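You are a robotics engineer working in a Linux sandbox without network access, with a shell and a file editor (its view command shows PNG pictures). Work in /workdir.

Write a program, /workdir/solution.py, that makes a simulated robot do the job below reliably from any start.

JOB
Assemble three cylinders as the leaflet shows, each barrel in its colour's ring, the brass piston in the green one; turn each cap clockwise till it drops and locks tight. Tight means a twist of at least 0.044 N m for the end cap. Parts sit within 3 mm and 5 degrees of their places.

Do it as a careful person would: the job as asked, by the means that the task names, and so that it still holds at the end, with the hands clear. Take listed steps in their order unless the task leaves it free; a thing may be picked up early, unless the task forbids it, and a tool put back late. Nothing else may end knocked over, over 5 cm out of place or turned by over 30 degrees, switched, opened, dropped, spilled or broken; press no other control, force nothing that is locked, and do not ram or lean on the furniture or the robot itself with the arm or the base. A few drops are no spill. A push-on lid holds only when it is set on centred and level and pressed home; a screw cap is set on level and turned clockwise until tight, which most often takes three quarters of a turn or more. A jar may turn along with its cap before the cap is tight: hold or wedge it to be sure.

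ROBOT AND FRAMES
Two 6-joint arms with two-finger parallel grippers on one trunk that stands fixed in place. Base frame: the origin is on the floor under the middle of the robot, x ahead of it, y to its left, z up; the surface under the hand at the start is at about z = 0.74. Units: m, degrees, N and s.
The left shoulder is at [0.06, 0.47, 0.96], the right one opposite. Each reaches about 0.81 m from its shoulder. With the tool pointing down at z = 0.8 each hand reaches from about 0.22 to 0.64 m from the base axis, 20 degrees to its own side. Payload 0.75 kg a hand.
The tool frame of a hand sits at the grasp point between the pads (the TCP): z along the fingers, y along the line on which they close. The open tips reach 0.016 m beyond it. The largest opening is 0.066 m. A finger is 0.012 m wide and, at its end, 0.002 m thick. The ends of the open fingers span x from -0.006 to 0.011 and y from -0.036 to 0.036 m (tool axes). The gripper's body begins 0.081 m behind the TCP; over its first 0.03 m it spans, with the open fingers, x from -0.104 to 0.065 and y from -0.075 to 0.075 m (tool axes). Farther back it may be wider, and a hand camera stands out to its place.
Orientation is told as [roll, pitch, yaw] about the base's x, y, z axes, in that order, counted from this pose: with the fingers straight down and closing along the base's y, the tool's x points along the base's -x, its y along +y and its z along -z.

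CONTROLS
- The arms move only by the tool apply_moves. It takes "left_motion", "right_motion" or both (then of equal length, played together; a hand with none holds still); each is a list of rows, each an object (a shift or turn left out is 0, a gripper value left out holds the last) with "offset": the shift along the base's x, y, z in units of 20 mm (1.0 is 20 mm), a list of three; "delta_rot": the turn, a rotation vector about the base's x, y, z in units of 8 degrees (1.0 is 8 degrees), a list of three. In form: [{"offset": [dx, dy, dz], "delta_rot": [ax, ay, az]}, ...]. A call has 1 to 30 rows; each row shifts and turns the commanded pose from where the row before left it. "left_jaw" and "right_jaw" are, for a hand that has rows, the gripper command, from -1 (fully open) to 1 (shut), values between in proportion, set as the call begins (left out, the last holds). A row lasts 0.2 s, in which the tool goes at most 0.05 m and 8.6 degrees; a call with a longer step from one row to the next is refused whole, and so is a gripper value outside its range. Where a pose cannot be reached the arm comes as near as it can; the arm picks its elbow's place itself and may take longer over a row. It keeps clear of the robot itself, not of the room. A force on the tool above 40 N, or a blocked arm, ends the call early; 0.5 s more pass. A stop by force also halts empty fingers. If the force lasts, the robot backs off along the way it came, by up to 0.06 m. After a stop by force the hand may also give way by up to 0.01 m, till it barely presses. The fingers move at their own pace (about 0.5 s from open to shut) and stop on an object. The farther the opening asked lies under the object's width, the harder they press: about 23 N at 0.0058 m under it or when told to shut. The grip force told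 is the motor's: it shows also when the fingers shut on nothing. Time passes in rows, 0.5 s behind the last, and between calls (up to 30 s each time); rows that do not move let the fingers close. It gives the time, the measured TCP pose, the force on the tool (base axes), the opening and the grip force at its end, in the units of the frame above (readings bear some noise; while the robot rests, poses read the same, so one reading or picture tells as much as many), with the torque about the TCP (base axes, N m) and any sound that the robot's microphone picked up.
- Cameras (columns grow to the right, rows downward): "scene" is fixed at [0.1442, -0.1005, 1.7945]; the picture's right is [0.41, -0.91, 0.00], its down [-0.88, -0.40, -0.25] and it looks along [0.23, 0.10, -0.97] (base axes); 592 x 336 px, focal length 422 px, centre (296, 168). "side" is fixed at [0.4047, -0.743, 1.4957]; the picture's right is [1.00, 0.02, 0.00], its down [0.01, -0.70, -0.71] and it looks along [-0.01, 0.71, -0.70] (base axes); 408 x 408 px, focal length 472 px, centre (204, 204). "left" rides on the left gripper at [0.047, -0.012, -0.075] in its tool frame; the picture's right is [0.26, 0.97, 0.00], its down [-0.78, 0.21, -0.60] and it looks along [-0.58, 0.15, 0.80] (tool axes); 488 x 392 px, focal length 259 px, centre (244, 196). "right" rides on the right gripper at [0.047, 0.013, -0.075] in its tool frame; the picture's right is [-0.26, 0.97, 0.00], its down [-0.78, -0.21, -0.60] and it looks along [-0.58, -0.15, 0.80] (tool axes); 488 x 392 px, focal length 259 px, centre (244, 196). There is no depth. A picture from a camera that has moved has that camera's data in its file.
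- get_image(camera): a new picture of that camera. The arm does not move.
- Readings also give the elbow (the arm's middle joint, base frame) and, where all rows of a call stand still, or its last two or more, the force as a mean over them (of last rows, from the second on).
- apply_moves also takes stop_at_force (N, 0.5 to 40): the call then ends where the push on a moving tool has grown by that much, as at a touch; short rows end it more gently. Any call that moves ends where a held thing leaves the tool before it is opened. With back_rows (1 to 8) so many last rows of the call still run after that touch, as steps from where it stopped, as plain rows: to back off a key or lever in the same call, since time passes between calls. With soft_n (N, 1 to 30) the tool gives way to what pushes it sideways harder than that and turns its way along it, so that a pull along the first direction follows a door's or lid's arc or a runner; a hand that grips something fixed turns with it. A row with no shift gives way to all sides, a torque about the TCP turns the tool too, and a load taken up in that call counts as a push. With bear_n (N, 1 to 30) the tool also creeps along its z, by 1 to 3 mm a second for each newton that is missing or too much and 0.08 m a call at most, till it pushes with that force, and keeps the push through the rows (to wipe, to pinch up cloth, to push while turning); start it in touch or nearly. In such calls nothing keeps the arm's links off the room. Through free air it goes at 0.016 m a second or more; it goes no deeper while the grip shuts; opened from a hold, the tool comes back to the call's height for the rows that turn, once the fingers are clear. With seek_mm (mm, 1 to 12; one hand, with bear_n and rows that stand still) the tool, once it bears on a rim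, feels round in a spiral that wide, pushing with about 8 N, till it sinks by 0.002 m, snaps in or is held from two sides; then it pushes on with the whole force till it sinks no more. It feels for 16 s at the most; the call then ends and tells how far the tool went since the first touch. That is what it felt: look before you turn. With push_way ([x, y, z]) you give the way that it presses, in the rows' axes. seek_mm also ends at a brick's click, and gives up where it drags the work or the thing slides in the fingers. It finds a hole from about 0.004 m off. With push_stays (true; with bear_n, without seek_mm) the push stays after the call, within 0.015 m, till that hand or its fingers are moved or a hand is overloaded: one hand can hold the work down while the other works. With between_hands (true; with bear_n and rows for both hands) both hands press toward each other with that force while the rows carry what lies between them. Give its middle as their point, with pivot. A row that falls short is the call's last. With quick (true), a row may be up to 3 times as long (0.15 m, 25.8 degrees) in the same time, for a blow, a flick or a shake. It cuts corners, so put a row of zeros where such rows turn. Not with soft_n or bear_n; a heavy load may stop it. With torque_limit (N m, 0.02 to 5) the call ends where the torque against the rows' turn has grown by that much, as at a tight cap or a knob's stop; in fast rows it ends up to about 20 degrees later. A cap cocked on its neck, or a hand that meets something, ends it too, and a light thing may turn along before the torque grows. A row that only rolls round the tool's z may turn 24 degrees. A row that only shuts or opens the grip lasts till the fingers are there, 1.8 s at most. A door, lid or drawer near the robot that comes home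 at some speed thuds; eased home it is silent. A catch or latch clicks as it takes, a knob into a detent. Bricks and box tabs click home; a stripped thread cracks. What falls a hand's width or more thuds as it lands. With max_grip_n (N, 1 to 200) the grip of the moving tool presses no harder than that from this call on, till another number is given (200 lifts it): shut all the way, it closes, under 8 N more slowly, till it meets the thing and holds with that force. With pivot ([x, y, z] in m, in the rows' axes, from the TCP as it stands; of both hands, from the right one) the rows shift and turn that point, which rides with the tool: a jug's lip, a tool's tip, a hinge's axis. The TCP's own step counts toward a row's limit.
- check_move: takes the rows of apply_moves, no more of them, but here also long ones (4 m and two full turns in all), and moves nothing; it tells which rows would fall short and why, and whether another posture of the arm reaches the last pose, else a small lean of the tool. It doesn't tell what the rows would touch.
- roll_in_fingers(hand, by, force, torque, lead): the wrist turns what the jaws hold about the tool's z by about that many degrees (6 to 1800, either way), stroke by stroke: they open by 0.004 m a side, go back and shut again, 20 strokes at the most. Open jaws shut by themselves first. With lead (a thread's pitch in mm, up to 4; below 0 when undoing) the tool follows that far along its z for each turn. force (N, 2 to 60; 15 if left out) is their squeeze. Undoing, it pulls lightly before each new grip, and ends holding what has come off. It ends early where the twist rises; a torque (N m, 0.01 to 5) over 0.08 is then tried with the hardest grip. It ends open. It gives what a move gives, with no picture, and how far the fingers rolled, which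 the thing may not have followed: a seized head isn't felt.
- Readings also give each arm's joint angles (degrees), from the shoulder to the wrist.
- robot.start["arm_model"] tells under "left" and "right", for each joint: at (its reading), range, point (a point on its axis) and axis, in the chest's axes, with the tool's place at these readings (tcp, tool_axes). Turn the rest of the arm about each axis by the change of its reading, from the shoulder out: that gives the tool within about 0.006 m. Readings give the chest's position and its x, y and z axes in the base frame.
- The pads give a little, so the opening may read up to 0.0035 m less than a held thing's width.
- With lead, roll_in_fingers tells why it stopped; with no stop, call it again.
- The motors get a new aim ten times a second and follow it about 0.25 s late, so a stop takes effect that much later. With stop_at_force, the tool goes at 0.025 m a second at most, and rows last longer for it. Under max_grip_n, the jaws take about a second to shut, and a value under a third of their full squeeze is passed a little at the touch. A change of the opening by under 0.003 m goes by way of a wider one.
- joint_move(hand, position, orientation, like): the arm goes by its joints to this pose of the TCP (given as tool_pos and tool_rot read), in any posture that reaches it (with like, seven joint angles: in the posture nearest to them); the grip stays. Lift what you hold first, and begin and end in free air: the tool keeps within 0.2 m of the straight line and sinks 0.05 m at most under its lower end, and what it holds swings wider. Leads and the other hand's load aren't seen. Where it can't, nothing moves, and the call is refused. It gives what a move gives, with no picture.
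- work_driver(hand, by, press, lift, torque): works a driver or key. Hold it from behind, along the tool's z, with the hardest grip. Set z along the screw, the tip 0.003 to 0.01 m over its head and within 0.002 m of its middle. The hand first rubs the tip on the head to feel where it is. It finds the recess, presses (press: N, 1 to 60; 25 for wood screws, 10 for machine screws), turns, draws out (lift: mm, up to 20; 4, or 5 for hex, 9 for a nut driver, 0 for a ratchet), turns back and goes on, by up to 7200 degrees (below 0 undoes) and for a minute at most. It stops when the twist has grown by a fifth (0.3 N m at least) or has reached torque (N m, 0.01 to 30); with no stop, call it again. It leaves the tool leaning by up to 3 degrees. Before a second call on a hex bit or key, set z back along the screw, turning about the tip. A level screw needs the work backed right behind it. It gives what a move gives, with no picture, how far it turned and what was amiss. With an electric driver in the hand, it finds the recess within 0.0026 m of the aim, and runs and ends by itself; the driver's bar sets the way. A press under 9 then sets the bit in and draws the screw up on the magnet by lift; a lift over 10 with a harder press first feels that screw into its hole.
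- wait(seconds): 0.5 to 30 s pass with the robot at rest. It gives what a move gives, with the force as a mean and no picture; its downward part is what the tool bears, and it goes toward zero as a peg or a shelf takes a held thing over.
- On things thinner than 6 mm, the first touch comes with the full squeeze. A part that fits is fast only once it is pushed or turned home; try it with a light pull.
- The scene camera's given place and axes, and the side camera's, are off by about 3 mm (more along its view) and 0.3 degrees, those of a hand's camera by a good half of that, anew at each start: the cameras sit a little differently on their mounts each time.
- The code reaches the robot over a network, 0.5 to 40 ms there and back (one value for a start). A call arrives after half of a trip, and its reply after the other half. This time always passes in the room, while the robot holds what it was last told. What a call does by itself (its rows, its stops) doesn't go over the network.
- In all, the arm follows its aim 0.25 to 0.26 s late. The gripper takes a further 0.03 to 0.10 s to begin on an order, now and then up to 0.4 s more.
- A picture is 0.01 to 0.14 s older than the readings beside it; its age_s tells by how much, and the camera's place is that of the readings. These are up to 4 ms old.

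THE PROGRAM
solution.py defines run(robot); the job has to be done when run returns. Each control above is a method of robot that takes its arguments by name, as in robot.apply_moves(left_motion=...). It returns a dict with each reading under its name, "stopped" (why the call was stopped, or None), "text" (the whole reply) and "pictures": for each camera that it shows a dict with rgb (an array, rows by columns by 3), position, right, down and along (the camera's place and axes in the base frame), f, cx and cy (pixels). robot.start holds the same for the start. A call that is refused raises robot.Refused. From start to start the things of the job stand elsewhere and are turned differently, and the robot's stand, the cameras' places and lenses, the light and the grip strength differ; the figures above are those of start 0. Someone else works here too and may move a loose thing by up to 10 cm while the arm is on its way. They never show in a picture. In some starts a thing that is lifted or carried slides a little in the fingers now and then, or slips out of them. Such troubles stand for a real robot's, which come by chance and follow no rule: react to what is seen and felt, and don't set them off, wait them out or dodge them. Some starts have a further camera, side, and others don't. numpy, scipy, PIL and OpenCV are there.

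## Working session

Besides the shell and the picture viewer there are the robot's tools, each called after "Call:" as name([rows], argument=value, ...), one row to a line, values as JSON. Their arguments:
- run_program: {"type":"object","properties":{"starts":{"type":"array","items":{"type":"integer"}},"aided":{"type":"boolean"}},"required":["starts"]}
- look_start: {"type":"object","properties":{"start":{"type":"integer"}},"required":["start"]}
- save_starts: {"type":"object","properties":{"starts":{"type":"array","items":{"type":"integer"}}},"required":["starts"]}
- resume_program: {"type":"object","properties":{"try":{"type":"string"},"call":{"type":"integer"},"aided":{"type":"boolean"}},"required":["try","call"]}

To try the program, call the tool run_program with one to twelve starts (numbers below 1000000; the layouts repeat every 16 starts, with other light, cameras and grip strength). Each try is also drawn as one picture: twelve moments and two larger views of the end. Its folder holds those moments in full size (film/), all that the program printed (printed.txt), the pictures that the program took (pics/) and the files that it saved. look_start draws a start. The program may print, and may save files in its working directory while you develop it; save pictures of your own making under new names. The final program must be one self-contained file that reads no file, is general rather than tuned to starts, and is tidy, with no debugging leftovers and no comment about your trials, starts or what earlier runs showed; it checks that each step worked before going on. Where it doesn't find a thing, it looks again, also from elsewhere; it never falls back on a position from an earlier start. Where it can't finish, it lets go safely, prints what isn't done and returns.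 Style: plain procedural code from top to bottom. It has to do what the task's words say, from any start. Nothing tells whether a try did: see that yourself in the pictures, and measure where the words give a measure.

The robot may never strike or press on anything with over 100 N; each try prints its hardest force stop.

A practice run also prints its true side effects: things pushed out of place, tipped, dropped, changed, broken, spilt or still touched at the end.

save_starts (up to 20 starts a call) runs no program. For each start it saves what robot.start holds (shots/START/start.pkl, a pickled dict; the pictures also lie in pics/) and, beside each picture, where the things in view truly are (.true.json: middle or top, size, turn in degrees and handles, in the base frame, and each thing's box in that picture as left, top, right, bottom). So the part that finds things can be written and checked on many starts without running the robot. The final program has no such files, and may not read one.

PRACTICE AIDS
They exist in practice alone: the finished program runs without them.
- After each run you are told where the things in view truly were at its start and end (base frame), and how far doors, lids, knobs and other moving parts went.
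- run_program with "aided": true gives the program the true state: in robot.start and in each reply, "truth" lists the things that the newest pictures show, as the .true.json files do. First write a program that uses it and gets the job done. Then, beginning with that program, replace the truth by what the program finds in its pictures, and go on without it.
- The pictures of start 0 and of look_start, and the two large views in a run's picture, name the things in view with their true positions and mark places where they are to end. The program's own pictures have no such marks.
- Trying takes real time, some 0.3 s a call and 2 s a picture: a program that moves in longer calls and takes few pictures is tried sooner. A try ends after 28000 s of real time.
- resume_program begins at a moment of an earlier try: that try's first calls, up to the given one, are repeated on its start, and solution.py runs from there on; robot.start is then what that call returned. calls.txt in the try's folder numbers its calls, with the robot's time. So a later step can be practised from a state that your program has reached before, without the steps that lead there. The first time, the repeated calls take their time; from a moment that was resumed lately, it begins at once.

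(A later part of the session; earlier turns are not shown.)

Call:
run_program(starts=[411,412,413,414,415,416,417,418,419,420,421,422], aided=true)

```text
start 411: the program ran to its end; ended at 1148 s after 863 calls; force stops 0; side effects: none; picture: runs/061_start411/film.png
truly, at the start (base frame, m): wide-bore barrel middle [0.601, 0.026, 0.752], turned -43.0 degrees; large piston middle [0.364, 0.081, 0.751], turned -100.0 degrees; coil spring middle [0.479, -0.068, 0.748], turned -14.0 degrees; narrow-bore barrel middle [0.433, 0.115, 0.752], turned 66.0 degrees; small piston middle [0.68, -0.235, 0.751], turned 164.0 degrees; coil spring middle [0.584, 0.095, 0.748], turned -136.0 degrees; wide-bore barrel middle [0.598, 0.235, 0.752], turned -15.0 degrees; large piston middle [0.408, -0.043, 0.751], turned -13.0 degrees; coil spring middle [0.597, -0.042, 0.748], turned -123.0 degrees; end cap middle [0.426, -0.104, 0.764], turned -91.0 degrees; end cap middle [0.424, -0.162, 0.764], turned -56.0 degrees; end cap middle [0.423, -0.22, 0.764], turned -21.0 degrees; cap stand middle [0.424, -0.162, 0.752], turned -91.0 degrees; small parts tray middle [0.57, -0.175, 0.744], turned -90.0 degrees; black lead middle [0.428, -0.425, 0.743]; black plug middle [0.555, -0.401, 0.746], turned -90.0 degrees
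truly, at the end (base frame, m): wide-bore barrel middle [0.52, 0.15, 0.766], turned -100.0 degrees; large piston middle [0.52, 0.15, 0.767], turned 177.0 degrees; coil spring middle [0.52, 0.149, 0.769], turned -121.0 degrees; narrow-bore barrel middle [0.52, 0.07, 0.766], turned 23.0 degrees; small piston middle [0.52, 0.07, 0.767], turned 78.0 degrees; coil spring middle [0.521, -0.01, 0.769], turned 170.0 degrees; wide-bore barrel middle [0.52, -0.01, 0.766], turned -104.0 degrees; large piston middle [0.52, -0.01, 0.767], turned -67.0 degrees; end cap middle [0.52, 0.15, 0.779], turned 139.0 degrees; end cap middle [0.52, 0.07, 0.779], turned -91.0 degrees; end cap middle [0.52, -0.01, 0.779], turned 14.0 degrees; black lead middle [0.428, -0.425, 0.743]; blue lead middle [0.428, -0.575, 0.743]; black plug middle [0.555, -0.449, 0.746], turned -90.0 degrees; black plug middle [0.555, -0.401, 0.746], turned -90.0 degrees; red tape gun middle [0.509, 0.569, 0.769], turned 10.0 degrees
calls 863 real 656 cpu 76

start 412: the program ran to its end; ended at 966 s after 738 calls; force stops 0; side effects: none; picture: runs/061_start412/film.png
truly, at the start (base frame, m): wide-bore barrel middle [0.269, 0.268, 0.752], turned 118.0 degrees; large piston middle [0.25, -0.283, 0.751], turned -1.0 degrees; coil spring middle [0.326, -0.094, 0.748], turned -52.0 degrees; narrow-bore barrel middle [0.285, 0.102, 0.752], turned 163.0 degrees; small piston middle [0.544, -0.081, 0.751], turned -173.0 degrees; wide-bore barrel middle [0.512, -0.026, 0.752], turned 76.0 degrees; large piston middle [0.498, -0.14, 0.751], turned -143.0 degrees; coil spring middle [0.319, -0.138, 0.748], turned -176.0 degrees; end cap middle [0.334, -0.205, 0.764], turned -84.0 degrees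; end cap middle [0.34, -0.262, 0.764], turned -49.0 degrees; end cap middle [0.346, -0.32, 0.764], turned -14.0 degrees; cap stand middle [0.34, -0.262, 0.752], turned -84.0 degrees; small parts tray middle [0.47, -0.275, 0.744], turned -90.0 degrees; leaflet middle [0.722, -0.017, 0.873], turned -94.0 degrees; red tape gun middle [0.409, 0.469, 0.769], turned 10.0 degrees
truly, at the end (base frame, m): wide-bore barrel middle [0.42, 0.05, 0.766], turned 66.0 degrees; large piston middle [0.42, 0.051, 0.767], turned 128.0 degrees; narrow-bore barrel middle [0.42, -0.03, 0.766], turned 166.0 degrees; small piston middle [0.419, -0.03, 0.767], turned 63.0 degrees; wide-bore barrel middle [0.419, -0.11, 0.766], turned -42.0 degrees; large piston middle [0.42, -0.111, 0.767], turned 90.0 degrees; coil spring middle [0.419, 0.049, 0.769], turned -66.0 degrees; end cap middle [0.42, -0.03, 0.779], turned 168.0 degrees; end cap middle [0.419, -0.11, 0.779], turned -163.0 degrees; end cap middle [0.42, 0.05, 0.779], turned 61.0 degrees; red tape gun middle [0.409, 0.469, 0.769], turned 10.0 degrees; black lead middle [0.328, -0.525, 0.743]; black plug middle [0.455, -0.501, 0.746], turned -90.0 degrees; black plug middle [0.455, -0.549, 0.746], turned -90.0 degrees; cap stand middle [0.34, -0.263, 0.752], turned -84.0 degrees; small parts tray middle [0.47, -0.275, 0.744], turned -90.0 degrees
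truly, parts that move: brown carton right wall turns from 90 (shut) to 0 (open) degrees: 2 at the start, 2 to 2 on the way, 2 at the end; brown carton right top flap turns from 90 (shut) to 0 (open) degrees: -0 at the start, -0 to -0 on the way, -0 at the end; brown carton back wall turns from 90 (shut) to 0 (open) degrees: 178 at the start, 178 to 178 on the way, 178 at the end; brown carton back bottom flap turns from 90 (shut) to 0 (open) degrees: 0 at the start, 0 to 0 on the way, 0 at the end
calls 738 real 577 cpu 60

start 413: the program ran to its end; ended at 1062 s after 839 calls; force stops 0; side effects: none; picture: runs/061_start413/film.png
truly, at the start (base frame, m): wide-bore barrel middle [0.36, 0.049, 0.752], turned 174.0 degrees; large piston middle [0.419, -0.09, 0.751], turned -153.0 degrees; coil spring middle [0.334, -0.228, 0.748], turned 120.0 degrees; narrow-bore barrel middle [0.556, 0.323, 0.752], turned 10.0 degrees; small piston middle [0.573, -0.01, 0.751], turned 113.0 degrees; coil spring middle [0.698, -0.237, 0.748], turned 75.0 degrees; wide-bore barrel middle [0.332, -0.114, 0.752], turned -168.0 degrees; large piston middle [0.545, -0.055, 0.751], turned 132.0 degrees; coil spring middle [0.607, -0.07, 0.748], turned -156.0 degrees; end cap middle [0.4, -0.221, 0.764], turned -93.0 degrees; end cap middle [0.398, -0.279, 0.764], turned -58.0 degrees; end cap middle [0.395, -0.337, 0.764], turned -23.0 degrees; cap stand middle [0.398, -0.279, 0.752], turned -93.0 degrees; small parts tray middle [0.52, -0.275, 0.744], turned -90.0 degrees; black lead middle [0.378, -0.525, 0.743]; black plug middle [0.505, -0.501, 0.746], turned -90.0 degrees
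truly, at the end (base frame, m): wide-bore barrel middle [0.471, 0.05, 0.766], turned 110.0 degrees; large piston middle [0.47, -0.11, 0.767], turned 70.0 degrees; coil spring middle [0.47, 0.049, 0.769], turned 147.0 degrees; narrow-bore barrel middle [0.47, -0.03, 0.766], turned -68.0 degrees; small piston middle [0.47, -0.029, 0.767], turned 12.0 degrees; coil spring middle [0.47, -0.03, 0.769], turned 3.0 degrees; wide-bore barrel middle [0.47, -0.11, 0.766], turned 120.0 degrees; large piston middle [0.47, 0.05, 0.767], turned -5.0 degrees; coil spring middle [0.471, -0.109, 0.769], turned 89.0 degrees; end cap middle [0.47, -0.11, 0.779], turned 119.0 degrees; end cap middle [0.47, -0.03, 0.779], turned -70.0 degrees; end cap middle [0.471, 0.05, 0.779], turned -7.0 degrees; red tape gun middle [0.459, 0.469, 0.769], turned 10.0 degrees; black lead middle [0.378, -0.525, 0.743]; black plug middle [0.505, -0.501, 0.746], turned -90.0 degrees; cap stand middle [0.396, -0.28, 0.752], turned -93.0 degrees
truly, parts that move: brown carton right bottom flap turns from 90 (shut) to 0 (open) degrees: -0 at the start, -0 to -0 on the way, -0 at the end; brown carton back bottom flap turns from 90 (shut) to 0 (open) degrees: 0 at the start, 0 to 0 on the way, 0 at the end
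calls 839 real 618 cpu 60

start 414: the program ran to its end; ended at 1060 s after 820 calls; force stops 0; side effects: none; picture: runs/061_start414/film.png
truly, at the start (base frame, m): wide-bore barrel middle [0.477, 0.202, 0.752], turned 64.0 degrees; large piston middle [0.28, 0.051, 0.751], turned 146.0 degrees; coil spring middle [0.303, -0.291, 0.748], turned 162.0 degrees; narrow-bore barrel middle [0.491, 0.126, 0.752], turned -34.0 degrees; small piston middle [0.604, -0.254, 0.751], turned -156.0 degrees; coil spring middle [0.284, -0.002, 0.748], turned -43.0 degrees; wide-bore barrel middle [0.345, 0.023, 0.752], turned 33.0 degrees; large piston middle [0.471, -0.067, 0.751], turned 82.0 degrees; end cap middle [0.362, -0.127, 0.764], turned -121.0 degrees; end cap middle [0.332, -0.177, 0.764], turned -86.0 degrees; end cap middle [0.303, -0.227, 0.764], turned -51.0 degrees; cap stand middle [0.332, -0.177, 0.752], turned -121.0 degrees; small parts tray middle [0.47, -0.225, 0.744], turned -90.0 degrees; red tape gun middle [0.409, 0.519, 0.769], turned 10.0 degrees; leaflet middle [0.667, -0.011, 0.873], turned -94.0 degrees
truly, at the end (base frame, m): wide-bore barrel middle [0.42, 0.1, 0.766], turned -98.0 degrees; large piston middle [0.42, 0.1, 0.767], turned 33.0 degrees; coil spring middle [0.42, 0.019, 0.769], turned -71.0 degrees; narrow-bore barrel middle [0.42, 0.02, 0.766], turned -174.0 degrees; small piston middle [0.419, 0.02, 0.767], turned 105.0 degrees; wide-bore barrel middle [0.42, -0.06, 0.766], turned -112.0 degrees; large piston middle [0.419, -0.06, 0.767], turned -41.0 degrees; coil spring middle [0.42, -0.061, 0.769], turned -85.0 degrees; end cap middle [0.42, 0.1, 0.779], turned 146.0 degrees; end cap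 middle [0.42, 0.02, 0.779], turned -44.0 degrees; end cap middle [0.42, -0.06, 0.779], turned 126.0 degrees; red tape gun middle [0.409, 0.519, 0.769], turned 10.0 degrees; black lead middle [0.328, -0.475, 0.743]; black plug middle [0.455, -0.451, 0.746], turned -90.0 degrees; black plug middle [0.455, -0.499, 0.746], turned -90.0 degrees; blue plug middle [0.455, -0.601, 0.746], turned -90.0 degrees
truly, parts that move: brown carton right bottom flap turns from 90 (shut) to 0 (open) degrees: -0 at the start, -0 to -0 on the way, -0 at the end; brown carton right wall turns from 90 (shut) to 0 (open) degrees: 2 at the start, 2 to 2 on the way, 2 at the end; brown carton back wall turns from 90 (shut) to 0 (open) degrees: 178 at the start, 178 to 178 on the way, 178 at the end
calls 820 real 640 cpu 64

start 415: the program ran to its end; ended at 1031 s after 803 calls; force stops 0; side effects: none; picture: runs/061_start415/film.png
truly, at the start (base frame, m): wide-bore barrel middle [0.57, 0.069, 0.752], turned -6.0 degrees; large piston middle [0.38, -0.104, 0.751], turned 11.0 degrees; narrow-bore barrel middle [0.41, -0.166, 0.752], turned -135.0 degrees; small piston middle [0.612, -0.396, 0.751], turned -16.0 degrees; coil spring middle [0.352, -0.037, 0.748], turned 47.0 degrees; wide-bore barrel middle [0.416, 0.126, 0.752], turned 161.0 degrees; large piston middle [0.394, 0.027, 0.751], turned -177.0 degrees; coil spring middle [0.286, -0.142, 0.748], turned 44.0 degrees; end cap middle [0.403, -0.28, 0.764], turned -88.0 degrees; end cap middle [0.405, -0.338, 0.764], turned -53.0 degrees; end cap middle [0.407, -0.396, 0.764], turned -18.0 degrees; cap stand middle [0.405, -0.338, 0.752], turned -88.0 degrees; small parts tray middle [0.52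, -0.325, 0.744], turned -90.0 degrees; black plug middle [0.505, -0.551, 0.746], turned -90.0 degrees; black lead middle [0.378, -0.575, 0.743]; black plug middle [0.505, -0.599, 0.746], turned -90.0 degrees
truly, at the end (base frame, m): wide-bore barrel middle [0.47, 0.0, 0.766], turned -133.0 degrees; large piston middle [0.47, 0.001, 0.767], turned 149.0 degrees; narrow-bore barrel middle [0.47, -0.08, 0.766], turned 21.0 degrees; small piston middle [0.47, -0.08, 0.767], turned -116.0 degrees; coil spring middle [0.471, -0.16, 0.769], turned -99.0 degrees; wide-bore barrel middle [0.47, -0.16, 0.766], turned 85.0 degrees; large piston middle [0.47, -0.16, 0.767], turned 25.0 degrees; coil spring middle [0.47, 0.002, 0.769], turned 161.0 degrees; end cap middle [0.47, -0.16, 0.779], turned 85.0 degrees; end cap middle [0.47, 0.0, 0.779], turned 109.0 degrees; end cap middle [0.47, -0.08, 0.779], turned 22.0 degrees; red tape gun middle [0.459, 0.419, 0.769], turned 10.0 degrees; cap stand middle [0.406, -0.338, 0.752], turned -88.0 degrees; black lead middle [0.378, -0.575, 0.743]; black plug middle [0.505, -0.551, 0.746], turned -90.0 degrees; small parts tray middle [0.52, -0.325, 0.744], turned -90.0 degrees
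truly, parts that move: brown carton right wall turns from 90 (shut) to 0 (open) degrees: 2 at the start, 2 to 2 on the way, 2 at the end; brown carton back bottom flap turns from 90 (shut) to 0 (open) degrees: 0 at the start, 0 to 0 on the way, 0 at the end; brown carton right bottom flap turns from 90 (shut) to 0 (open) degrees: -0 at the start, -0 to -0 on the way, -0 at the end; brown carton back wall turns from 90 (shut) to 0 (open) degrees: 178 at the start, 178 to 178 on the way, 178 at the end; brown carton back top flap turns from 90 (shut) to 0 (open) degrees: 0 at the start, 0 to 0 on the way, 0 at the end
calls 803 real 604 cpu 60

start 416: the program ran to its end; ended at 939 s after 731 calls; force stops 0; side effects: none; picture: runs/061_start416/film.png
truly, at the start (base frame, m): wide-bore barrel middle [0.414, 0.263, 0.752], turned 66.0 degrees; large piston middle [0.331, -0.089, 0.751], turned -131.0 degrees; coil spring middle [0.522, -0.215, 0.748], turned 28.0 degrees; narrow-bore barrel middle [0.373, 0.155, 0.752], turned 6.0 degrees; small piston middle [0.389, -0.115, 0.751], turned -68.0 degrees; coil spring middle [0.65, -0.359, 0.748], turned 99.0 degrees; wide-bore barrel middle [0.388, 0.06, 0.752], turned 67.0 degrees; large piston middle [0.544, -0.128, 0.751], turned 85.0 degrees; coil spring middle [0.563, -0.186, 0.748], turned -47.0 degrees; end cap middle [0.398, -0.223, 0.764], turned -102.0 degrees; end cap middle [0.386, -0.28, 0.764], turned -67.0 degrees; end cap middle [0.374, -0.337, 0.764], turned -32.0 degrees; red tape gun middle [0.459, 0.419, 0.769], turned 10.0 degrees; cap stand middle [0.386, -0.28, 0.752], turned -102.0 degrees; small parts tray middle [0.52, -0.325, 0.744], turned -90.0 degrees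; leaflet middle [0.735, -0.088, 0.873], turned -92.0 degrees
truly, at the end (base frame, m): wide-bore barrel middle [0.47, 0.0, 0.766], turned 130.0 degrees; large piston middle [0.47, -0.001, 0.767], turned 57.0 degrees; coil spring middle [0.47, -0.08, 0.769], turned -100.0 degrees; narrow-bore barrel middle [0.47, -0.08, 0.766], turned 19.0 degrees; small piston middle [0.47, -0.079, 0.767], turned 99.0 degrees; wide-bore barrel middle [0.469, -0.16, 0.766], turned -89.0 degrees; large piston middle [0.47, -0.161, 0.767], turned -42.0 degrees; end cap middle [0.47, -0.08, 0.779], turned -102.0 degrees; end cap middle [0.47, 0.0, 0.779], turned 3.0 degrees; end cap middle [0.469, -0.16, 0.779], turned 156.0 degrees; red tape gun middle [0.459, 0.419, 0.769], turned 10.0 degrees; black lead middle [0.378, -0.575, 0.743]; cap stand middle [0.385, -0.28, 0.752], turned -102.0 degrees; black plug middle [0.505, -0.551, 0.746], turned -90.0 degrees; small parts tray middle [0.52, -0.325, 0.744], turned -90.0 degrees; black plug middle [0.505, -0.599, 0.746], turned -90.0 degrees
truly, parts that move: brown carton right wall turns from 90 (shut) to 0 (open) degrees: 2 at the start, 2 to 2 on the way, 2 at the end; brown carton back bottom flap turns from 90 (shut) to 0 (open) degrees: 0 at the start, 0 to 0 on the way, 0 at the end; brown carton right bottom flap turns from 90 (shut) to 0 (open) degrees: -0 at the start, -0 to -0 on the way, -0 at the end; brown carton back wall turns from 90 (shut) to 0 (open) degrees: 178 at the start, 178 to 178 on the way, 178 at the end; brown carton back top flap turns from 90 (shut) to 0 (open) degrees: 0 at the start, 0 to 0 on the way, 0 at the end
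calls 731 real 581 cpu 61

start 417: the program ran to its end; ended at 1076 s after 801 calls; force stops 0; side effects: none; picture: runs/061_start417/film.png
truly, at the start (base frame, m): wide-bore barrel middle [0.451, -0.089, 0.752], turned -165.0 degrees; large piston middle [0.382, -0.148, 0.751], turned 88.0 degrees; coil spring middle [0.585, 0.034, 0.748], turned -6.0 degrees; narrow-bore barrel middle [0.381, 0.039, 0.752], turned -120.0 degrees; small piston middle [0.734, -0.235, 0.751], turned 76.0 degrees; coil spring middle [0.5, -0.217, 0.75], turned -150.0 degrees; wide-bore barrel middle [0.42, 0.206, 0.752], turned 21.0 degrees; large piston middle [0.439, 0.032, 0.751], turned 10.0 degrees; coil spring middle [0.363, -0.275, 0.748], turned -123.0 degrees; end cap middle [0.433, -0.232, 0.764], turned -91.0 degrees; end cap middle [0.432, -0.29, 0.764], turned -56.0 degrees; end cap middle [0.432, -0.348, 0.764], turned -21.0 degrees; cap stand middle [0.432, -0.29, 0.752], turned -91.0 degrees
truly, at the end (base frame, m): wide-bore barrel middle [0.52, -0.001, 0.766], turned -164.0 degrees; large piston middle [0.52, -0.159, 0.767], turned -116.0 degrees; narrow-bore barrel middle [0.52, -0.08, 0.766], turned 96.0 degrees; small piston middle [0.52, -0.079, 0.767], turned -162.0 degrees; coil spring middle [0.519, -0.158, 0.769], turned 78.0 degrees; wide-bore barrel middle [0.52, -0.159, 0.766], turned 84.0 degrees; large piston middle [0.52, 0.0, 0.767], turned -47.0 degrees; coil spring middle [0.521, -0.001, 0.769], turned 38.0 degrees; end cap middle [0.52, -0.001, 0.779], turned -41.0 degrees; end cap middle [0.52, -0.08, 0.779], turned -26.0 degrees; end cap middle [0.52, -0.159, 0.779], turned -158.0 degrees; red tape gun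 middle [0.509, 0.419, 0.769], turned 10.0 degrees; black lead middle [0.428, -0.575, 0.743]; cap stand middle [0.432, -0.29, 0.752], turned -90.0 degrees; black plug middle [0.555, -0.551, 0.746], turned -90.0 degrees; small parts tray middle [0.57, -0.325, 0.744], turned -90.0 degrees
truly, parts that move: brown carton right bottom flap turns from 90 (shut) to 0 (open) degrees: -0 at the start, -0 to -0 on the way, -0 at the end; brown carton back bottom flap turns from 90 (shut) to 0 (open) degrees: 0 at the start, 0 to 0 on the way, 0 at the end; brown carton right wall turns from 90 (shut) to 0 (open) degrees: 2 at the start, 2 to 2 on the way, 2 at the end; brown carton back top flap turns from 90 (shut) to 0 (open) degrees: 0 at the start, 0 to 0 on the way, 0 at the end
calls 801 real 623 cpu 64

start 418: the program ran to its end; ended at 1023 s after 762 calls; force stops 0; side effects: none; picture: runs/061_start418/film.png
truly, at the start (base frame, m): wide-bore barrel middle [0.375, 0.156, 0.752], turned 2.0 degrees; large piston middle [0.595, -0.12, 0.751], turned -62.0 degrees; coil spring middle [0.59, -0.005, 0.748], turned 91.0 degrees; narrow-bore barrel middle [0.383, -0.021, 0.752], turned 120.0 degrees; small piston middle [0.563, -0.043, 0.751], turned 163.0 degrees; coil spring middle [0.645, -0.236, 0.748], turned 140.0 degrees; wide-bore barrel middle [0.536, 0.131, 0.752], turned 111.0 degrees; large piston middle [0.591, 0.092, 0.751], turned -151.0 degrees; coil spring middle [0.325, -0.093, 0.748], turned 35.0 degrees; end cap middle [0.43, -0.177, 0.764], turned -96.0 degrees; end cap middle [0.424, -0.235, 0.764], turned -61.0 degrees; end cap middle [0.419, -0.293, 0.764], turned -26.0 degrees; cap stand middle [0.424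, -0.235, 0.752], turned -96.0 degrees; small parts tray middle [0.52, -0.225, 0.744], turned -90.0 degrees; red tape gun middle [0.459, 0.519, 0.769], turned 10.0 degrees; black lead middle [0.378, -0.475, 0.743]
truly, at the end (base frame, m): wide-bore barrel middle [0.47, 0.1, 0.766], turned -45.0 degrees; large piston middle [0.47, -0.06, 0.767], turned -170.0 degrees; coil spring middle [0.469, 0.019, 0.769], turned -1.0 degrees; narrow-bore barrel middle [0.469, 0.02, 0.766], turned 21.0 degrees; small piston middle [0.469, 0.019, 0.767], turned 87.0 degrees; coil spring middle [0.469, -0.059, 0.769], turned 38.0 degrees; wide-bore barrel middle [0.47, -0.06, 0.766], turned -80.0 degrees; large piston middle [0.47, 0.101, 0.767], turned 60.0 degrees; coil spring middle [0.47, 0.101, 0.769], turned -87.0 degrees; end cap middle [0.469, 0.02, 0.779], turned -95.0 degrees; end cap middle [0.47, 0.1, 0.779], turned 74.0 degrees; end cap middle [0.47, -0.06, 0.779], turned 48.0 degrees; black lead middle [0.378, -0.475, 0.743]; red tape gun middle [0.459, 0.519, 0.769], turned 10.0 degrees; black plug middle [0.505, -0.451, 0.746], turned -90.0 degrees; black plug middle [0.505, -0.499, 0.746], turned -90.0 degrees
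truly, parts that move: brown carton back bottom flap turns from 90 (shut) to 0 (open) degrees: 0 at the start, 0 to 0 on the way, 0 at the end
calls 762 real 620 cpu 73

start 419: the program ran to its end; ended at 1113 s after 877 calls; force stops 0; side effects: none; picture: runs/061_start419/film.png
truly, at the start (base frame, m): wide-bore barrel middle [0.271, 0.23, 0.752], turned -122.0 degrees; large piston middle [0.285, -0.163, 0.751], turned 89.0 degrees; coil spring middle [0.301, -0.027, 0.748], turned -106.0 degrees; narrow-bore barrel middle [0.358, 0.161, 0.752], turned -130.0 degrees; small piston middle [0.653, -0.324, 0.751], turned -165.0 degrees; coil spring middle [0.469, -0.134, 0.748], turned 21.0 degrees; wide-bore barrel middle [0.512, -0.033, 0.752], turned 161.0 degrees; large piston middle [0.234, -0.198, 0.751], turned 130.0 degrees; coil spring middle [0.504, -0.228, 0.748], turned 5.0 degrees; end cap middle [0.315, -0.223, 0.764], turned -76.0 degrees; end cap middle [0.329, -0.279, 0.764], turned -41.0 degrees; end cap middle [0.342, -0.335, 0.764], turned -6.0 degrees; cap stand middle [0.329, -0.279, 0.752], turned -76.0 degrees; small parts tray middle [0.47, -0.325, 0.744], turned -90.0 degrees
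truly, at the end (base frame, m): wide-bore barrel middle [0.42, 0.0, 0.766], turned -6.0 degrees; large piston middle [0.42, -0.001, 0.767], turned 39.0 degrees; coil spring middle [0.42, -0.08, 0.769], turned 134.0 degrees; narrow-bore barrel middle [0.42, -0.08, 0.766], turned -68.0 degrees; small piston middle [0.42, -0.08, 0.767], turned 85.0 degrees; coil spring middle [0.421, -0.16, 0.769], turned -113.0 degrees; wide-bore barrel middle [0.42, -0.159, 0.766], turned -1.0 degrees; large piston middle [0.42, -0.16, 0.767], turned 5.0 degrees; coil spring middle [0.419, 0.001, 0.769], turned -53.0 degrees; end cap middle [0.42, 0.0, 0.779], turned -125.0 degrees; end cap middle [0.42, -0.159, 0.779], turned 120.0 degrees; end cap middle [0.42, -0.08, 0.779], turned 172.0 degrees; red tape gun middle [0.409, 0.419, 0.769], turned 10.0 degrees; black plug middle [0.455, -0.551, 0.746], turned -90.0 degrees; black lead middle [0.328, -0.575, 0.743]; small parts tray middle [0.47, -0.325, 0.744], turned -90.0 degrees
truly, parts that move: brown carton right wall turns from 90 (shut) to 0 (open) degrees: 2 at the start, 2 to 2 on the way, 2 at the end; brown carton right bottom flap turns from 90 (shut) to 0 (open) degrees: -0 at the start, -0 to -0 on the way, -0 at the end
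calls 877 real 639 cpu 63

start 420: the program ran to its end; ended at 1099 s after 861 calls; force stops 0; side effects: none; picture: runs/061_start420/film.png
truly, at the start (base frame, m): wide-bore barrel middle [0.533, -0.058, 0.752], turned 108.0 degrees; large piston middle [0.415, 0.05, 0.751], turned 60.0 degrees; coil spring middle [0.514, -0.135, 0.748], turned -40.0 degrees; narrow-bore barrel middle [0.38, 0.294, 0.752], turned -123.0 degrees; small piston middle [0.336, -0.002, 0.751], turned 100.0 degrees; coil spring middle [0.594, -0.172, 0.75], turned 30.0 degrees; wide-bore barrel middle [0.387, 0.206, 0.752], turned -31.0 degrees; large piston middle [0.419, -0.099, 0.751], turned 39.0 degrees; coil spring middle [0.293, -0.125, 0.748], turned -6.0 degrees; end cap middle [0.388, -0.167, 0.764], turned -76.0 degrees; end cap middle [0.403, -0.223, 0.764], turned -41.0 degrees; end cap middle [0.417, -0.279, 0.764], turned -6.0 degrees; cap stand middle [0.403, -0.223, 0.752], turned -76.0 degrees; small parts tray middle [0.528, -0.239, 0.744], turned -95.0 degrees; black lead middle [0.378, -0.475, 0.743]; black plug middle [0.505, -0.451, 0.746], turned -90.0 degrees
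truly, at the end (base frame, m): wide-bore barrel middle [0.47, 0.1, 0.766], turned 12.0 degrees; large piston middle [0.47, 0.101, 0.767], turned -79.0 degrees; coil spring middle [0.47, 0.019, 0.769], turned 175.0 degrees; narrow-bore barrel middle [0.47, 0.02, 0.766], turned -141.0 degrees; small piston middle [0.47, 0.02, 0.767], turned -34.0 degrees; coil spring middle [0.471, -0.059, 0.769], turned -96.0 degrees; wide-bore barrel middle [0.47, -0.06, 0.766], turned -43.0 degrees; large piston middle [0.47, -0.059, 0.767], turned -91.0 degrees; coil spring middle [0.469, 0.1, 0.769], turned -119.0 degrees; end cap middle [0.47, 0.1, 0.779], turned 17.0 degrees; end cap middle [0.47, 0.02, 0.779], turned 97.0 degrees; end cap middle [0.47, -0.06, 0.779], turned 75.0 degrees; black lead middle [0.378, -0.475, 0.743]; red tape gun middle [0.459, 0.519, 0.769], turned 10.0 degrees; black plug middle [0.505, -0.451, 0.746], turned -90.0 degrees; black plug middle [0.505, -0.499, 0.746], turned -90.0 degrees
calls 861 real 629 cpu 61

start 421: the program ran to its end; ended at 1610 s after 1791 calls; force stops 0; side effects: none; picture: runs/061_start421/film.png
truly, at the start (base frame, m): wide-bore barrel middle [0.343, 0.224, 0.752], turned -179.0 degrees; large piston middle [0.312, 0.042, 0.751], turned -76.0 degrees; narrow-bore barrel middle [0.268, -0.063, 0.752], turned 143.0 degrees; small piston middle [0.349, -0.025, 0.751], turned 125.0 degrees; coil spring middle [0.247, -0.256, 0.748], turned 125.0 degrees; wide-bore barrel middle [0.288, 0.156, 0.752], turned 125.0 degrees; large piston middle [0.467, 0.199, 0.751], turned -134.0 degrees; coil spring middle [0.296, -0.28, 0.748], turned -106.0 degrees; end cap middle [0.377, -0.173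, 0.764], turned -101.0 degrees; end cap middle [0.366, -0.23, 0.764], turned -66.0 degrees; end cap middle [0.355, -0.287, 0.764], turned -31.0 degrees; cap stand middle [0.366, -0.23, 0.752], turned -101.0 degrees; small parts tray middle [0.47, -0.225, 0.744], turned -90.0 degrees; red tape gun middle [0.409, 0.519, 0.769], turned 10.0 degrees; leaflet middle [0.703, 0.005, 0.873], turned -94.0 degrees
truly, at the end (base frame, m): wide-bore barrel middle [0.42, 0.1, 0.766], turned -131.0 degrees; large piston middle [0.312, 0.042, 0.751], turned -76.0 degrees; narrow-bore barrel middle [0.321, -0.094, 0.752], turned 121.0 degrees; small piston middle [0.349, -0.025, 0.751], turned 125.0 degrees; coil spring middle [0.247, -0.256, 0.748], turned 125.0 degrees; wide-bore barrel middle [0.288, 0.156, 0.752], turned 125.0 degrees; large piston middle [0.467, 0.199, 0.751], turned -134.0 degrees; coil spring middle [0.296, -0.28, 0.748], turned -106.0 degrees; end cap middle [0.377, -0.173, 0.764], turned -101.0 degrees; end cap middle [0.366, -0.23, 0.764], turned -66.0 degrees; end cap middle [0.355, -0.287, 0.764], turned -31.0 degrees; red tape gun middle [0.409, 0.519, 0.769], turned 10.0 degrees; black lead middle [0.328, -0.475, 0.743]; black plug middle [0.455, -0.451, 0.746], turned -90.0 degrees; black plug middle [0.455, -0.499, 0.746], turned -90.0 degrees; blue plug middle [0.455, -0.601, 0.746], turned -90.0 degrees
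truly, parts that move: brown carton right wall turns from 90 (shut) to 0 (open) degrees: 2 at the start, 2 to 2 on the way, 2 at the end
Stopped: the barrel does not go in
Not done: the green barrel for the green ring
Not done: the white barrel for the white ring
Not done: the red piston for the yellow ring
Not done: the brass piston for the green ring
Not done: the red piston for the white ring
Not done: the spring for the yellow ring
Not done: the spring for the green ring
Not done: the spring for the white ring
Not done: the cap for the yellow ring
Not done: the cap for the green ring
Not done: the cap for the white ring
calls 1791 real 881 cpu 56

start 422: the program ran to its end; ended at 1149 s after 880 calls; force stops 0; side effects: none; picture: runs/061_start422/film.png
truly, at the start (base frame, m): wide-bore barrel middle [0.586, -0.059, 0.752], turned 178.0 degrees; large piston middle [0.525, -0.108, 0.751], turned 75.0 degrees; coil spring middle [0.41, 0.045, 0.748], turned 141.0 degrees; narrow-bore barrel middle [0.308, -0.072, 0.752], turned -87.0 degrees; small piston middle [0.387, -0.297, 0.751], turned 52.0 degrees; coil spring middle [0.419, -0.175, 0.748], turned 9.0 degrees; wide-bore barrel middle [0.351, 0.045, 0.752], turned -71.0 degrees; large piston middle [0.723, -0.351, 0.751], turned -25.0 degrees; coil spring middle [0.419, -0.212, 0.748], turned 40.0 degrees; end cap middle [0.324, -0.173, 0.764], turned -101.0 degrees; end cap middle [0.313, -0.23, 0.764], turned -66.0 degrees; end cap middle [0.302, -0.287, 0.764], turned -31.0 degrees; cap stand middle [0.313, -0.23, 0.752], turned -101.0 degrees; small parts tray middle [0.52, -0.325, 0.744], turned -90.0 degrees; black lead middle [0.378, -0.575, 0.743]
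truly, at the end (base frame, m): wide-bore barrel middle [0.47, 0.0, 0.766], turned 76.0 degrees; large piston middle [0.471, 0.0, 0.767], turned -38.0 degrees; narrow-bore barrel middle [0.47, -0.08, 0.766], turned 31.0 degrees; small piston middle [0.471, -0.079, 0.767], turned -116.0 degrees; wide-bore barrel middle [0.47, -0.16, 0.766], turned 118.0 degrees; large piston middle [0.47, -0.16, 0.767], turned -125.0 degrees; end cap middle [0.47, -0.08, 0.779], turned 56.0 degrees; end cap middle [0.47, -0.16, 0.779], turned 120.0 degrees; end cap middle [0.47, 0.0, 0.779], turned -42.0 degrees; red tape gun middle [0.459, 0.419, 0.769], turned 10.0 degrees; black lead middle [0.378, -0.575, 0.743]; black plug middle [0.505, -0.551, 0.746], turned -90.0 degrees; black plug middle [0.505, -0.599, 0.746], turned -90.0 degrees; small parts tray middle [0.52, -0.325, 0.744], turned -90.0 degrees; cap stand middle [0.312, -0.231, 0.752], turned -101.0 degrees; brown carton back bottom flap middle [0.359, 0.685, 0.751], turned to 0.0 degrees (shut 90.0, open 0.0)
truly, parts that move: brown carton right wall turns from 90 (shut) to 0 (open) degrees: 2 at the start, 2 to 2 on the way, 2 at the end; brown carton right bottom flap turns from 90 (shut) to 0 (open) degrees: -0 at the start, -0 to -0 on the way, -0 at the end; brown carton back bottom flap turns from 90 (shut) to 0 (open) degrees: 0 at the start, 0 to 0 on the way, 0 at the end; brown carton back wall turns from 90 (shut) to 0 (open) degrees: 178 at the start, 178 to 178 on the way, 178 at the end; brown carton back top flap turns from 90 (shut) to 0 (open) degrees: 0 at the start, 0 to 0 on the way, 0 at the end
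calls 880 real 654 cpu 63
```

```bash
cd /workdir; dev/s 061; head -120 runs/061_start421/dbg.txt | cut -c1-200
```

```text
061_411 | 150 Py l -8 + | 317 Sy l !!321{gone} | 324 Sy r relay -6 | 448 Sw l !!450{gone} | 453 Sw r relay -4 | 519 Cy l -1 L(779,119) | 620 Cg r -1 L(779,6) | 738 Cw r -1 L(779,118)
061_412 | 406 Cy r -1 L(779,115) | 525 Cg r -1 L(779,2) | 626 Cw r -2 L(779,119)
061_413 | 458 Cy r -3 <n39> u <n39> u L(779,3) | 618 Cg r -3 <n39> L(779,118) | 729 Cw r -2 L(779,119)
061_414 | 162 Py l -9 -9 -8 + <o2.0> | 512 Cy l + L(779,4) | 611 Cg r -3 L(779,10) | 718 Cw r -2 L(779,118)
061_415 | 156 Py r u u + <o2.3> <o2.3> | 476 Cy r -1 L(779,2) | 595 Cg r + L(779,1) | 689 Cw r -2 L(779,0)
061_416 | 412 Cy r -1 L(779,113) | 517 Cg r -1 L(779,119) | 624 Cw r -2 L(779,5)
061_417 | 119 Bw l relay -9 | 225 Pg r relay -6 | 474 Cy r -2 L(779,3) | 588 Cg r -1 L(779,118) | 695 Cw r -2 L(779,118)
061_418 | 428 Cy r -1 L(779,119) | 557 Cg r -1 L(779,4) | 659 Cw r + L(779,8)
061_419 <o2.5> <o2.0> | 525 Cy r -2 L(779,1) | 633 Cg r u -3 -2 L(779,0) | 765 Cw r -3 <n39> L(779,1)
061_420 | 449 Cy r -1 u <n39> L(779,5) | 592 Cg r -2 -3 <n39> L(779,118) | 750 Cw r -2 L(779,118)
061_421 | 77 Bg r -5 -5 -5 -4 !!229{the barrel does not go in} relay -6 | 243 Bg r -3 -3 -3 u -3 !!424{the barrel does not go in} relay -5 | 436 Bg r -4 -4 -4 -4 !!585{the barrel does not go in} relay -5 | 598 Bg r -4 -3 -4 -3 !!762{the barrel does not go in} relay -5 | 775 Bg r -4 -3 -3 -3 !!936{the barrel does not go in} relay -5 | 948 Bg r -4 -3 -3 -3 !!1105{the barrel does not go in} relay -5 | 1118 Bg r -4 -4 -4 -4 !!1274{the barrel does not go in} relay -5 | 1287 Bg r -4 -3 -4 -3 !!1446{the barrel does not go in} relay -5 | 1458 Bg r -4 -3 -3 -3 !!1618{the barrel does not go in} relay -5 | 1631 Bg r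 -3 -3 -4 -3 !!1778{the barrel does not go in} relay -5
061_422 <o2.0> | 443 Cy r -1 L(779,2) | 555 Cg r -3 <n38> <n39> <n39> <again> r -2 L(779,25) | 768 Cw r -2 <n39> L(779,2)
[8]     jig left 0.93 [  7.    18.39 -12.2    3.26  -1.51  -2.35]
[12]     jig left 0.91 [ 2.48 -4.03  2.15  0.21 -0.24  0.02]
[16]     jig right 0.64 [-11.11  12.07  -0.69   0.96   1.03  -3.92]
[20]     jig left 0.94 [ 0.4   0.56 -0.13 -0.1  -0.39 -0.06]
[20]     jig left 0.91 [ 0.96  0.05  1.67  0.22 -0.46 -0.02]
[20]     jig right 0.64 [-11.11  12.07  -0.69   0.96   1.03  -3.92]
[33]     jig left 0.91 [ 2.99  1.75  2.87  0.21 -1.93 -0.06]
[36]     jig left 0.91 [ 0.67  0.13  2.47 -0.21 -0.36  0.09]
[38]     jig left 0.91 [-0.19  1.03  0.46  0.36 -0.4   0.07]
[40]     jig left 0.94 [ 0.14  0.28  0.24  0.47 -0.26  0.16]
[40] PARTS brass piston 352,-29 0.83 | cap 363,-222 0.94 | cap 351,-261 0.83 | cap 367,-167 0.77 | green barrel 272,-68 0.89 | red piston 305,57 0.71 | red piston 481,214 0.70 | red piston 470,199 0.7
[40] STEP yellow barrel yellow
[40]  plan yellow barrel [345.03 223.61 739.71] left tilt -20.00 yaw 330.00 cost 0.00 True
[42]     jig left 0.98 [-1.88  1.87  0.09  0.21  0.39  0.11]
[42]   examine yellow barrel 0.99 [-0.08 -0.41  0.18] lean 0.38 T<barrel 343,224,752 y-179 t0>
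[44]   examine yellow barrel 0.92 [-0.2   0.19 -0.32] lean 0.38 T<barrel 343,224,752 y-179 t0>
[51]   at grip [ 0.24  0.39 -1.04  0.12 -0.11 -0.38]
[52]   closed 38.90
[54]   slides [0.85 0.84 0.37 0.3 ]
[54]   held 0.85 [ 0.1   0.    0.32 -0.11  0.17 -0.04] lean 1.14 T<barrel 340,226,780 y-179 t1>
[57]     jig left 0.94 [-0.1   0.8  -0.09 -0.3  -0.63 -0.02]
[57]   slides [0.89 0.88 0.4  0.33]
[57]   held 0.89 [-0.71 -0.04  0.32  0.01 -1.6   0.  ] lean 1.51 T<barrel 419,99,792 y-129 t1>
[57]   axis 0.94 [-0.04  0.59 -0.24]
[59]     jig left 0.94 [-0.39  0.79  0.2  -0.25 -0.57  0.01]
[59]   slides [0.88 0.85 0.41 0.33]
[59]   held 0.88 [-0.8  -0.04  0.22  0.02 -1.88  0.01] lean 0.28 T<barrel 419,100,782 y-129 t2>
[59]   axis 0.94 [-0.29  0.03  0.19]
[71]   lower 8 [-0.01  0.48 -0.27] 0 T<barrel 420,100,769 y-131 t1>
[77]     jig left 0.95 [ 0.35  0.31  0.04 -0.16 -0.37  0.09]
[77]   barrel 0.99 [ 0.29 -0.27  0.76 -0.37 -1.69  0.  ] T<barrel 420,100,766 y-131 t0> T<barrel 420,100,766 y-131 t0>
[77]   gap error -0.38
[77] STEP green barrel green
[77]  plan green barrel [272.2  -68.19 739.25] right tilt -20.00 yaw 60.00 cost 0.01 True
[80]   examine green barrel 0.99 [-5.51  8.22 -0.59] lean 0.13 T<barrel 268,-63,752 y143 t0>
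[82]   examine green barrel 0.97 [-0.79 -0.27  0.12] lean 0.09 T<barrel 268,-63,752 y143 t0>
[90]   at grip [-0.22 -0.77 -1.2  -0.03  0.36  0.43]
[91]   closed 39.00
[93]   slides [0.89 0.89 0.88 0.31]
[93]   held 0.89 [-0.3   0.05 -0.53  0.09 -0.75  0.03] lean 0.13 T<barrel 268,-65,779 y142 t1>
[96]   slides [0.76 0.76 0.43 0.36]
[96]   held 0.76 [-0.44  0.01  0.16 -0.1   0.09 -0.03] lean 1.25 T<barrel 426,16,796 y3 t1>
[96]   axis 0.22 [-3.33  2.26 -0.26]
[98]   slides [0.79 0.82 0.59 0.28]
[98]   held 0.79 [-0.73 -0.03  0.2  -0.08 -0.62 -0.03] lean 0.57 T<barrel 425,13,784 y3 t2>
[98]   axis 0.22 [-2.94  1.32 -0.85]
[131]   lower 29 [-1.03  1.06  4.78] 15 T<barrel 424,15,774 y3 t2>
[133]   slides [0.74 0.75 0.39 0.33]
[133]   held 0.74 [-0.78 -0.02  0.11 -0.12 -0.8  -0.04] lean 0.49 T<barrel 423,14,779 y3 t1>
[133]   axis 0.23 [-2.85  1.73 -0.71]
[166]   lower 30 [-1.18  1.18  4.66] 15 T<barrel 424,15,774 y5 t2>
[168]   slides [0.75 0.74 0.4  0.31]
[168]   held 0.75 [-0.77 -0.05  0.12 -0.13 -0.78 -0.05] lean 0.19 T<barrel 423,14,779 y4 t1>
[168]   axis 0.22 [-2.65  1.7  -0.61]
[195]   lower 25 [-0.32  1.42  4.67] 15 T<barrel 424,15,774 y3 t2>
[197]   slides [0.69 0.77 0.39 0.31]
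[197]   held 0.77 [-1.12 -0.1   0.32 -0.09 -1.37 -0.03] lean 0.94 T<barrel 423,14,778 y4 t1>
[197]   axis 0.22 [-3.08  1.63 -0.82]
[228]   lower 29 [-0.04  0.99  4.22] 15 T<barrel 425,16,774 y3 t1>
[229] TROUBLE the barrel does not go in
[229]  set down [320. -92. 740.] 0.00
[231]   slides [0.86 0.86 0.73 0.27]
[231]   held 0.86 [-0.47  0.05 -0.2  -0.19 -0.27 -0.07] lean 1.07 T<barrel 320,-96,773 y33 t0>
[239]   lower 7 [-0.07  0.52  5.85] 1 T<barrel 320,-97,753 y32 t1>
[243] STEP green barrel green
[243]  plan green barrel [319.57 -93.06 740.  ] right tilt -20.00 yaw 60.00 cost 0.01 True
[245]   examine green barrel 0.99 [-1.39 -1.11 -1.58] lean 0.04 T<barrel 320,-97,752 y32 t0>
[247]   examine green barrel 0.93 [-0.19 -0.14  0.07] lean 0.03 T<barrel 320,-97,752 y32 t0>
[255]   at grip [ 0.49 -0.38 -0.6   0.2   0.12  0.74]
[256]   closed 38.70
[258]   slides [0.89 0.92 0.32 0.28]
[258]   held 0.89 [ 0.11 -0.   -0.28  0.08 -0.72  0.03] lean 0.19 T<barrel 319,-100,778 y31 t1>
[261]   slides [0.86 0.85 0.86 0.35]
[261]   held 0.86 [-0.27 -0.    0.22 -0.1  -0.61 -0.03] lean 0.57 T<barrel 427,17,797 y153 t1>
[261]   axis 0.19 [-3.44  3.41 -0.55]
[263]   slides [0.83 0.83 0.78 0.33]
[263]   held 0.83 [-0.23  0.    0.24 -0.09 -0.44 -0.03] lean 0.44 T<barrel 425,16,786 y153 t1>
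[263]   axis 0.13 [0.1  2.12 0.93]
[299]   lower 33 [ 0.15 -1.83  3.43] 15 T<barrel 425,14,774 y154 t3>
[301]   slides [0.81 0.77 0.43 0.3 ]
[301]   held 0.81 [-0.45 -0.02  0.53  0.   -0.35  0.  ] lean 0.50 T<barrel 423,14,779 y154 t2>
[301]   axis 0.21 [-0.71 -0.3   0.15]
[336]   lower 30 [ 0.29 -0.69  3.05] 15 T<barrel 426,15,774 y153 t3>
[338]   slides [0.75 0.75 0.38 0.31]
[338]   held 0.75 [-0.5  -0.02  0.48 -0.04 -0.59 -0.01] lean 0.59 T<barrel 424,15,780 y153 t2>
[338]   axis 0.20 [-0.6  -0.44  0.04]
[378]   lower 37 [-0.1  -0.63  3.16] 15 T<barrel 425,14,775 y153 t5>
[380]   slides [0.75 0.72 0.7  0.29]
[380]   held 0.75 [-0.32  0.04  0.45 -0.14 -0.17 -0.05] lean 0.52 T<barrel 424,15,780 y153 t3>
[380]   axis 0.18 [-0.32 -0.03 -0.68]
[390]    unsettled [ 0.85  0.35 -2.05  0.42  0.54 -0.5 ]
[423]   lower 33 [ 0.65 -2.09  3.27] 15 T<barrel 426,14,775 y153 t4>
[424] TROUBLE the barrel does not go in
[424]  set down [320. -92. 740.] 0.00
[426]   slides [0.87 0.84 0.77 0.32]
[426]   held 0.87 [ 0.21  0.04 -0.15 -0.06  0.18 -0.02] lean 0.36 T<barrel 322,-96,774 y83 t2>
[432]   lower 5 [0.34 0.01 5.15] 1 T<barrel 321,-96,753 y82 t3>
[436] STEP green barrel green
[436]  plan green barrel [318.99 -94.11 740.  ] right tilt -20.00 yaw 60.00 cost 0.01 True
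[438]   examine green barrel 0.97 [-0.09  0.22 -1.41] lean 0.03 T<barrel 321,-96,752 y82 t0>
[440]   examine green barrel 0.95 [-0.11  0.12  0.05] lean 0.04 T<barrel 321,-96,752 y82 t0>
[443]   at grip [-0.19 -0.6  -1.15 -0.04 -0.24 -0.38]
[444]   closed 38.50
[446]   slides [0.9  0.89 0.54 0.23]
[446]   held 0.90 [-0.33  0.02 -0.3   0.06 -1.03  0.02] lean 0.15 T<barrel 320,-99,778 y82 t1>
[449]   slides [0.88 0.88 0.8  0.36]
[449]   held 0.88 [-0.69 -0.01  0.28 -0.08 -0.69 -0.03] lean 0.68 T<barrel 427,16,797 y-157 t2>
[449]   axis 0.12 [-2.66  3.08 -0.5 ]
[451]   slides [0.82 0.8  0.78 0.36]
[451]   held 0.82 [-0.53  0.02  0.18 -0.04 -0.4  -0.01] lean 0.52 T<barrel 425,17,786 y-157 t1>
[451]   axis 0.16 [-0.06  1.82 -0.04]
[482]   lower 29 [1.08 0.76 3.86] 15 T<barrel 426,16,775 y-158 t3>
[484]   slides [0.76 0.73 0.72 0.28]
[484]   held 0.76 [-0.78  0.04  0.34 -0.05 -0.67 -0.02] lean 0.49 T<barrel 424,15,779 y-157 t2>
[484]   axis 0.16 [-0.39  0.34 -0.93]
[515]   lower 29 [0.43 0.47 3.67] 15 T<barrel 426,16,775 y-158 t2>
[517]   slides [0.71 0.72 0.66 0.21]
[517]   held 0.71 [-0.59  0.09  0.22 -0.19 -0.51 -0.07] lean 0.39 T<barrel 424,16,780 y-157 t2>
[517]   axis 0.19 [-0.44  0.39 -0.48]
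[547]   lower 28 [ 0.29 -1.04  3.89] 15 T<barrel 426,14,775 y-159 t2>
```

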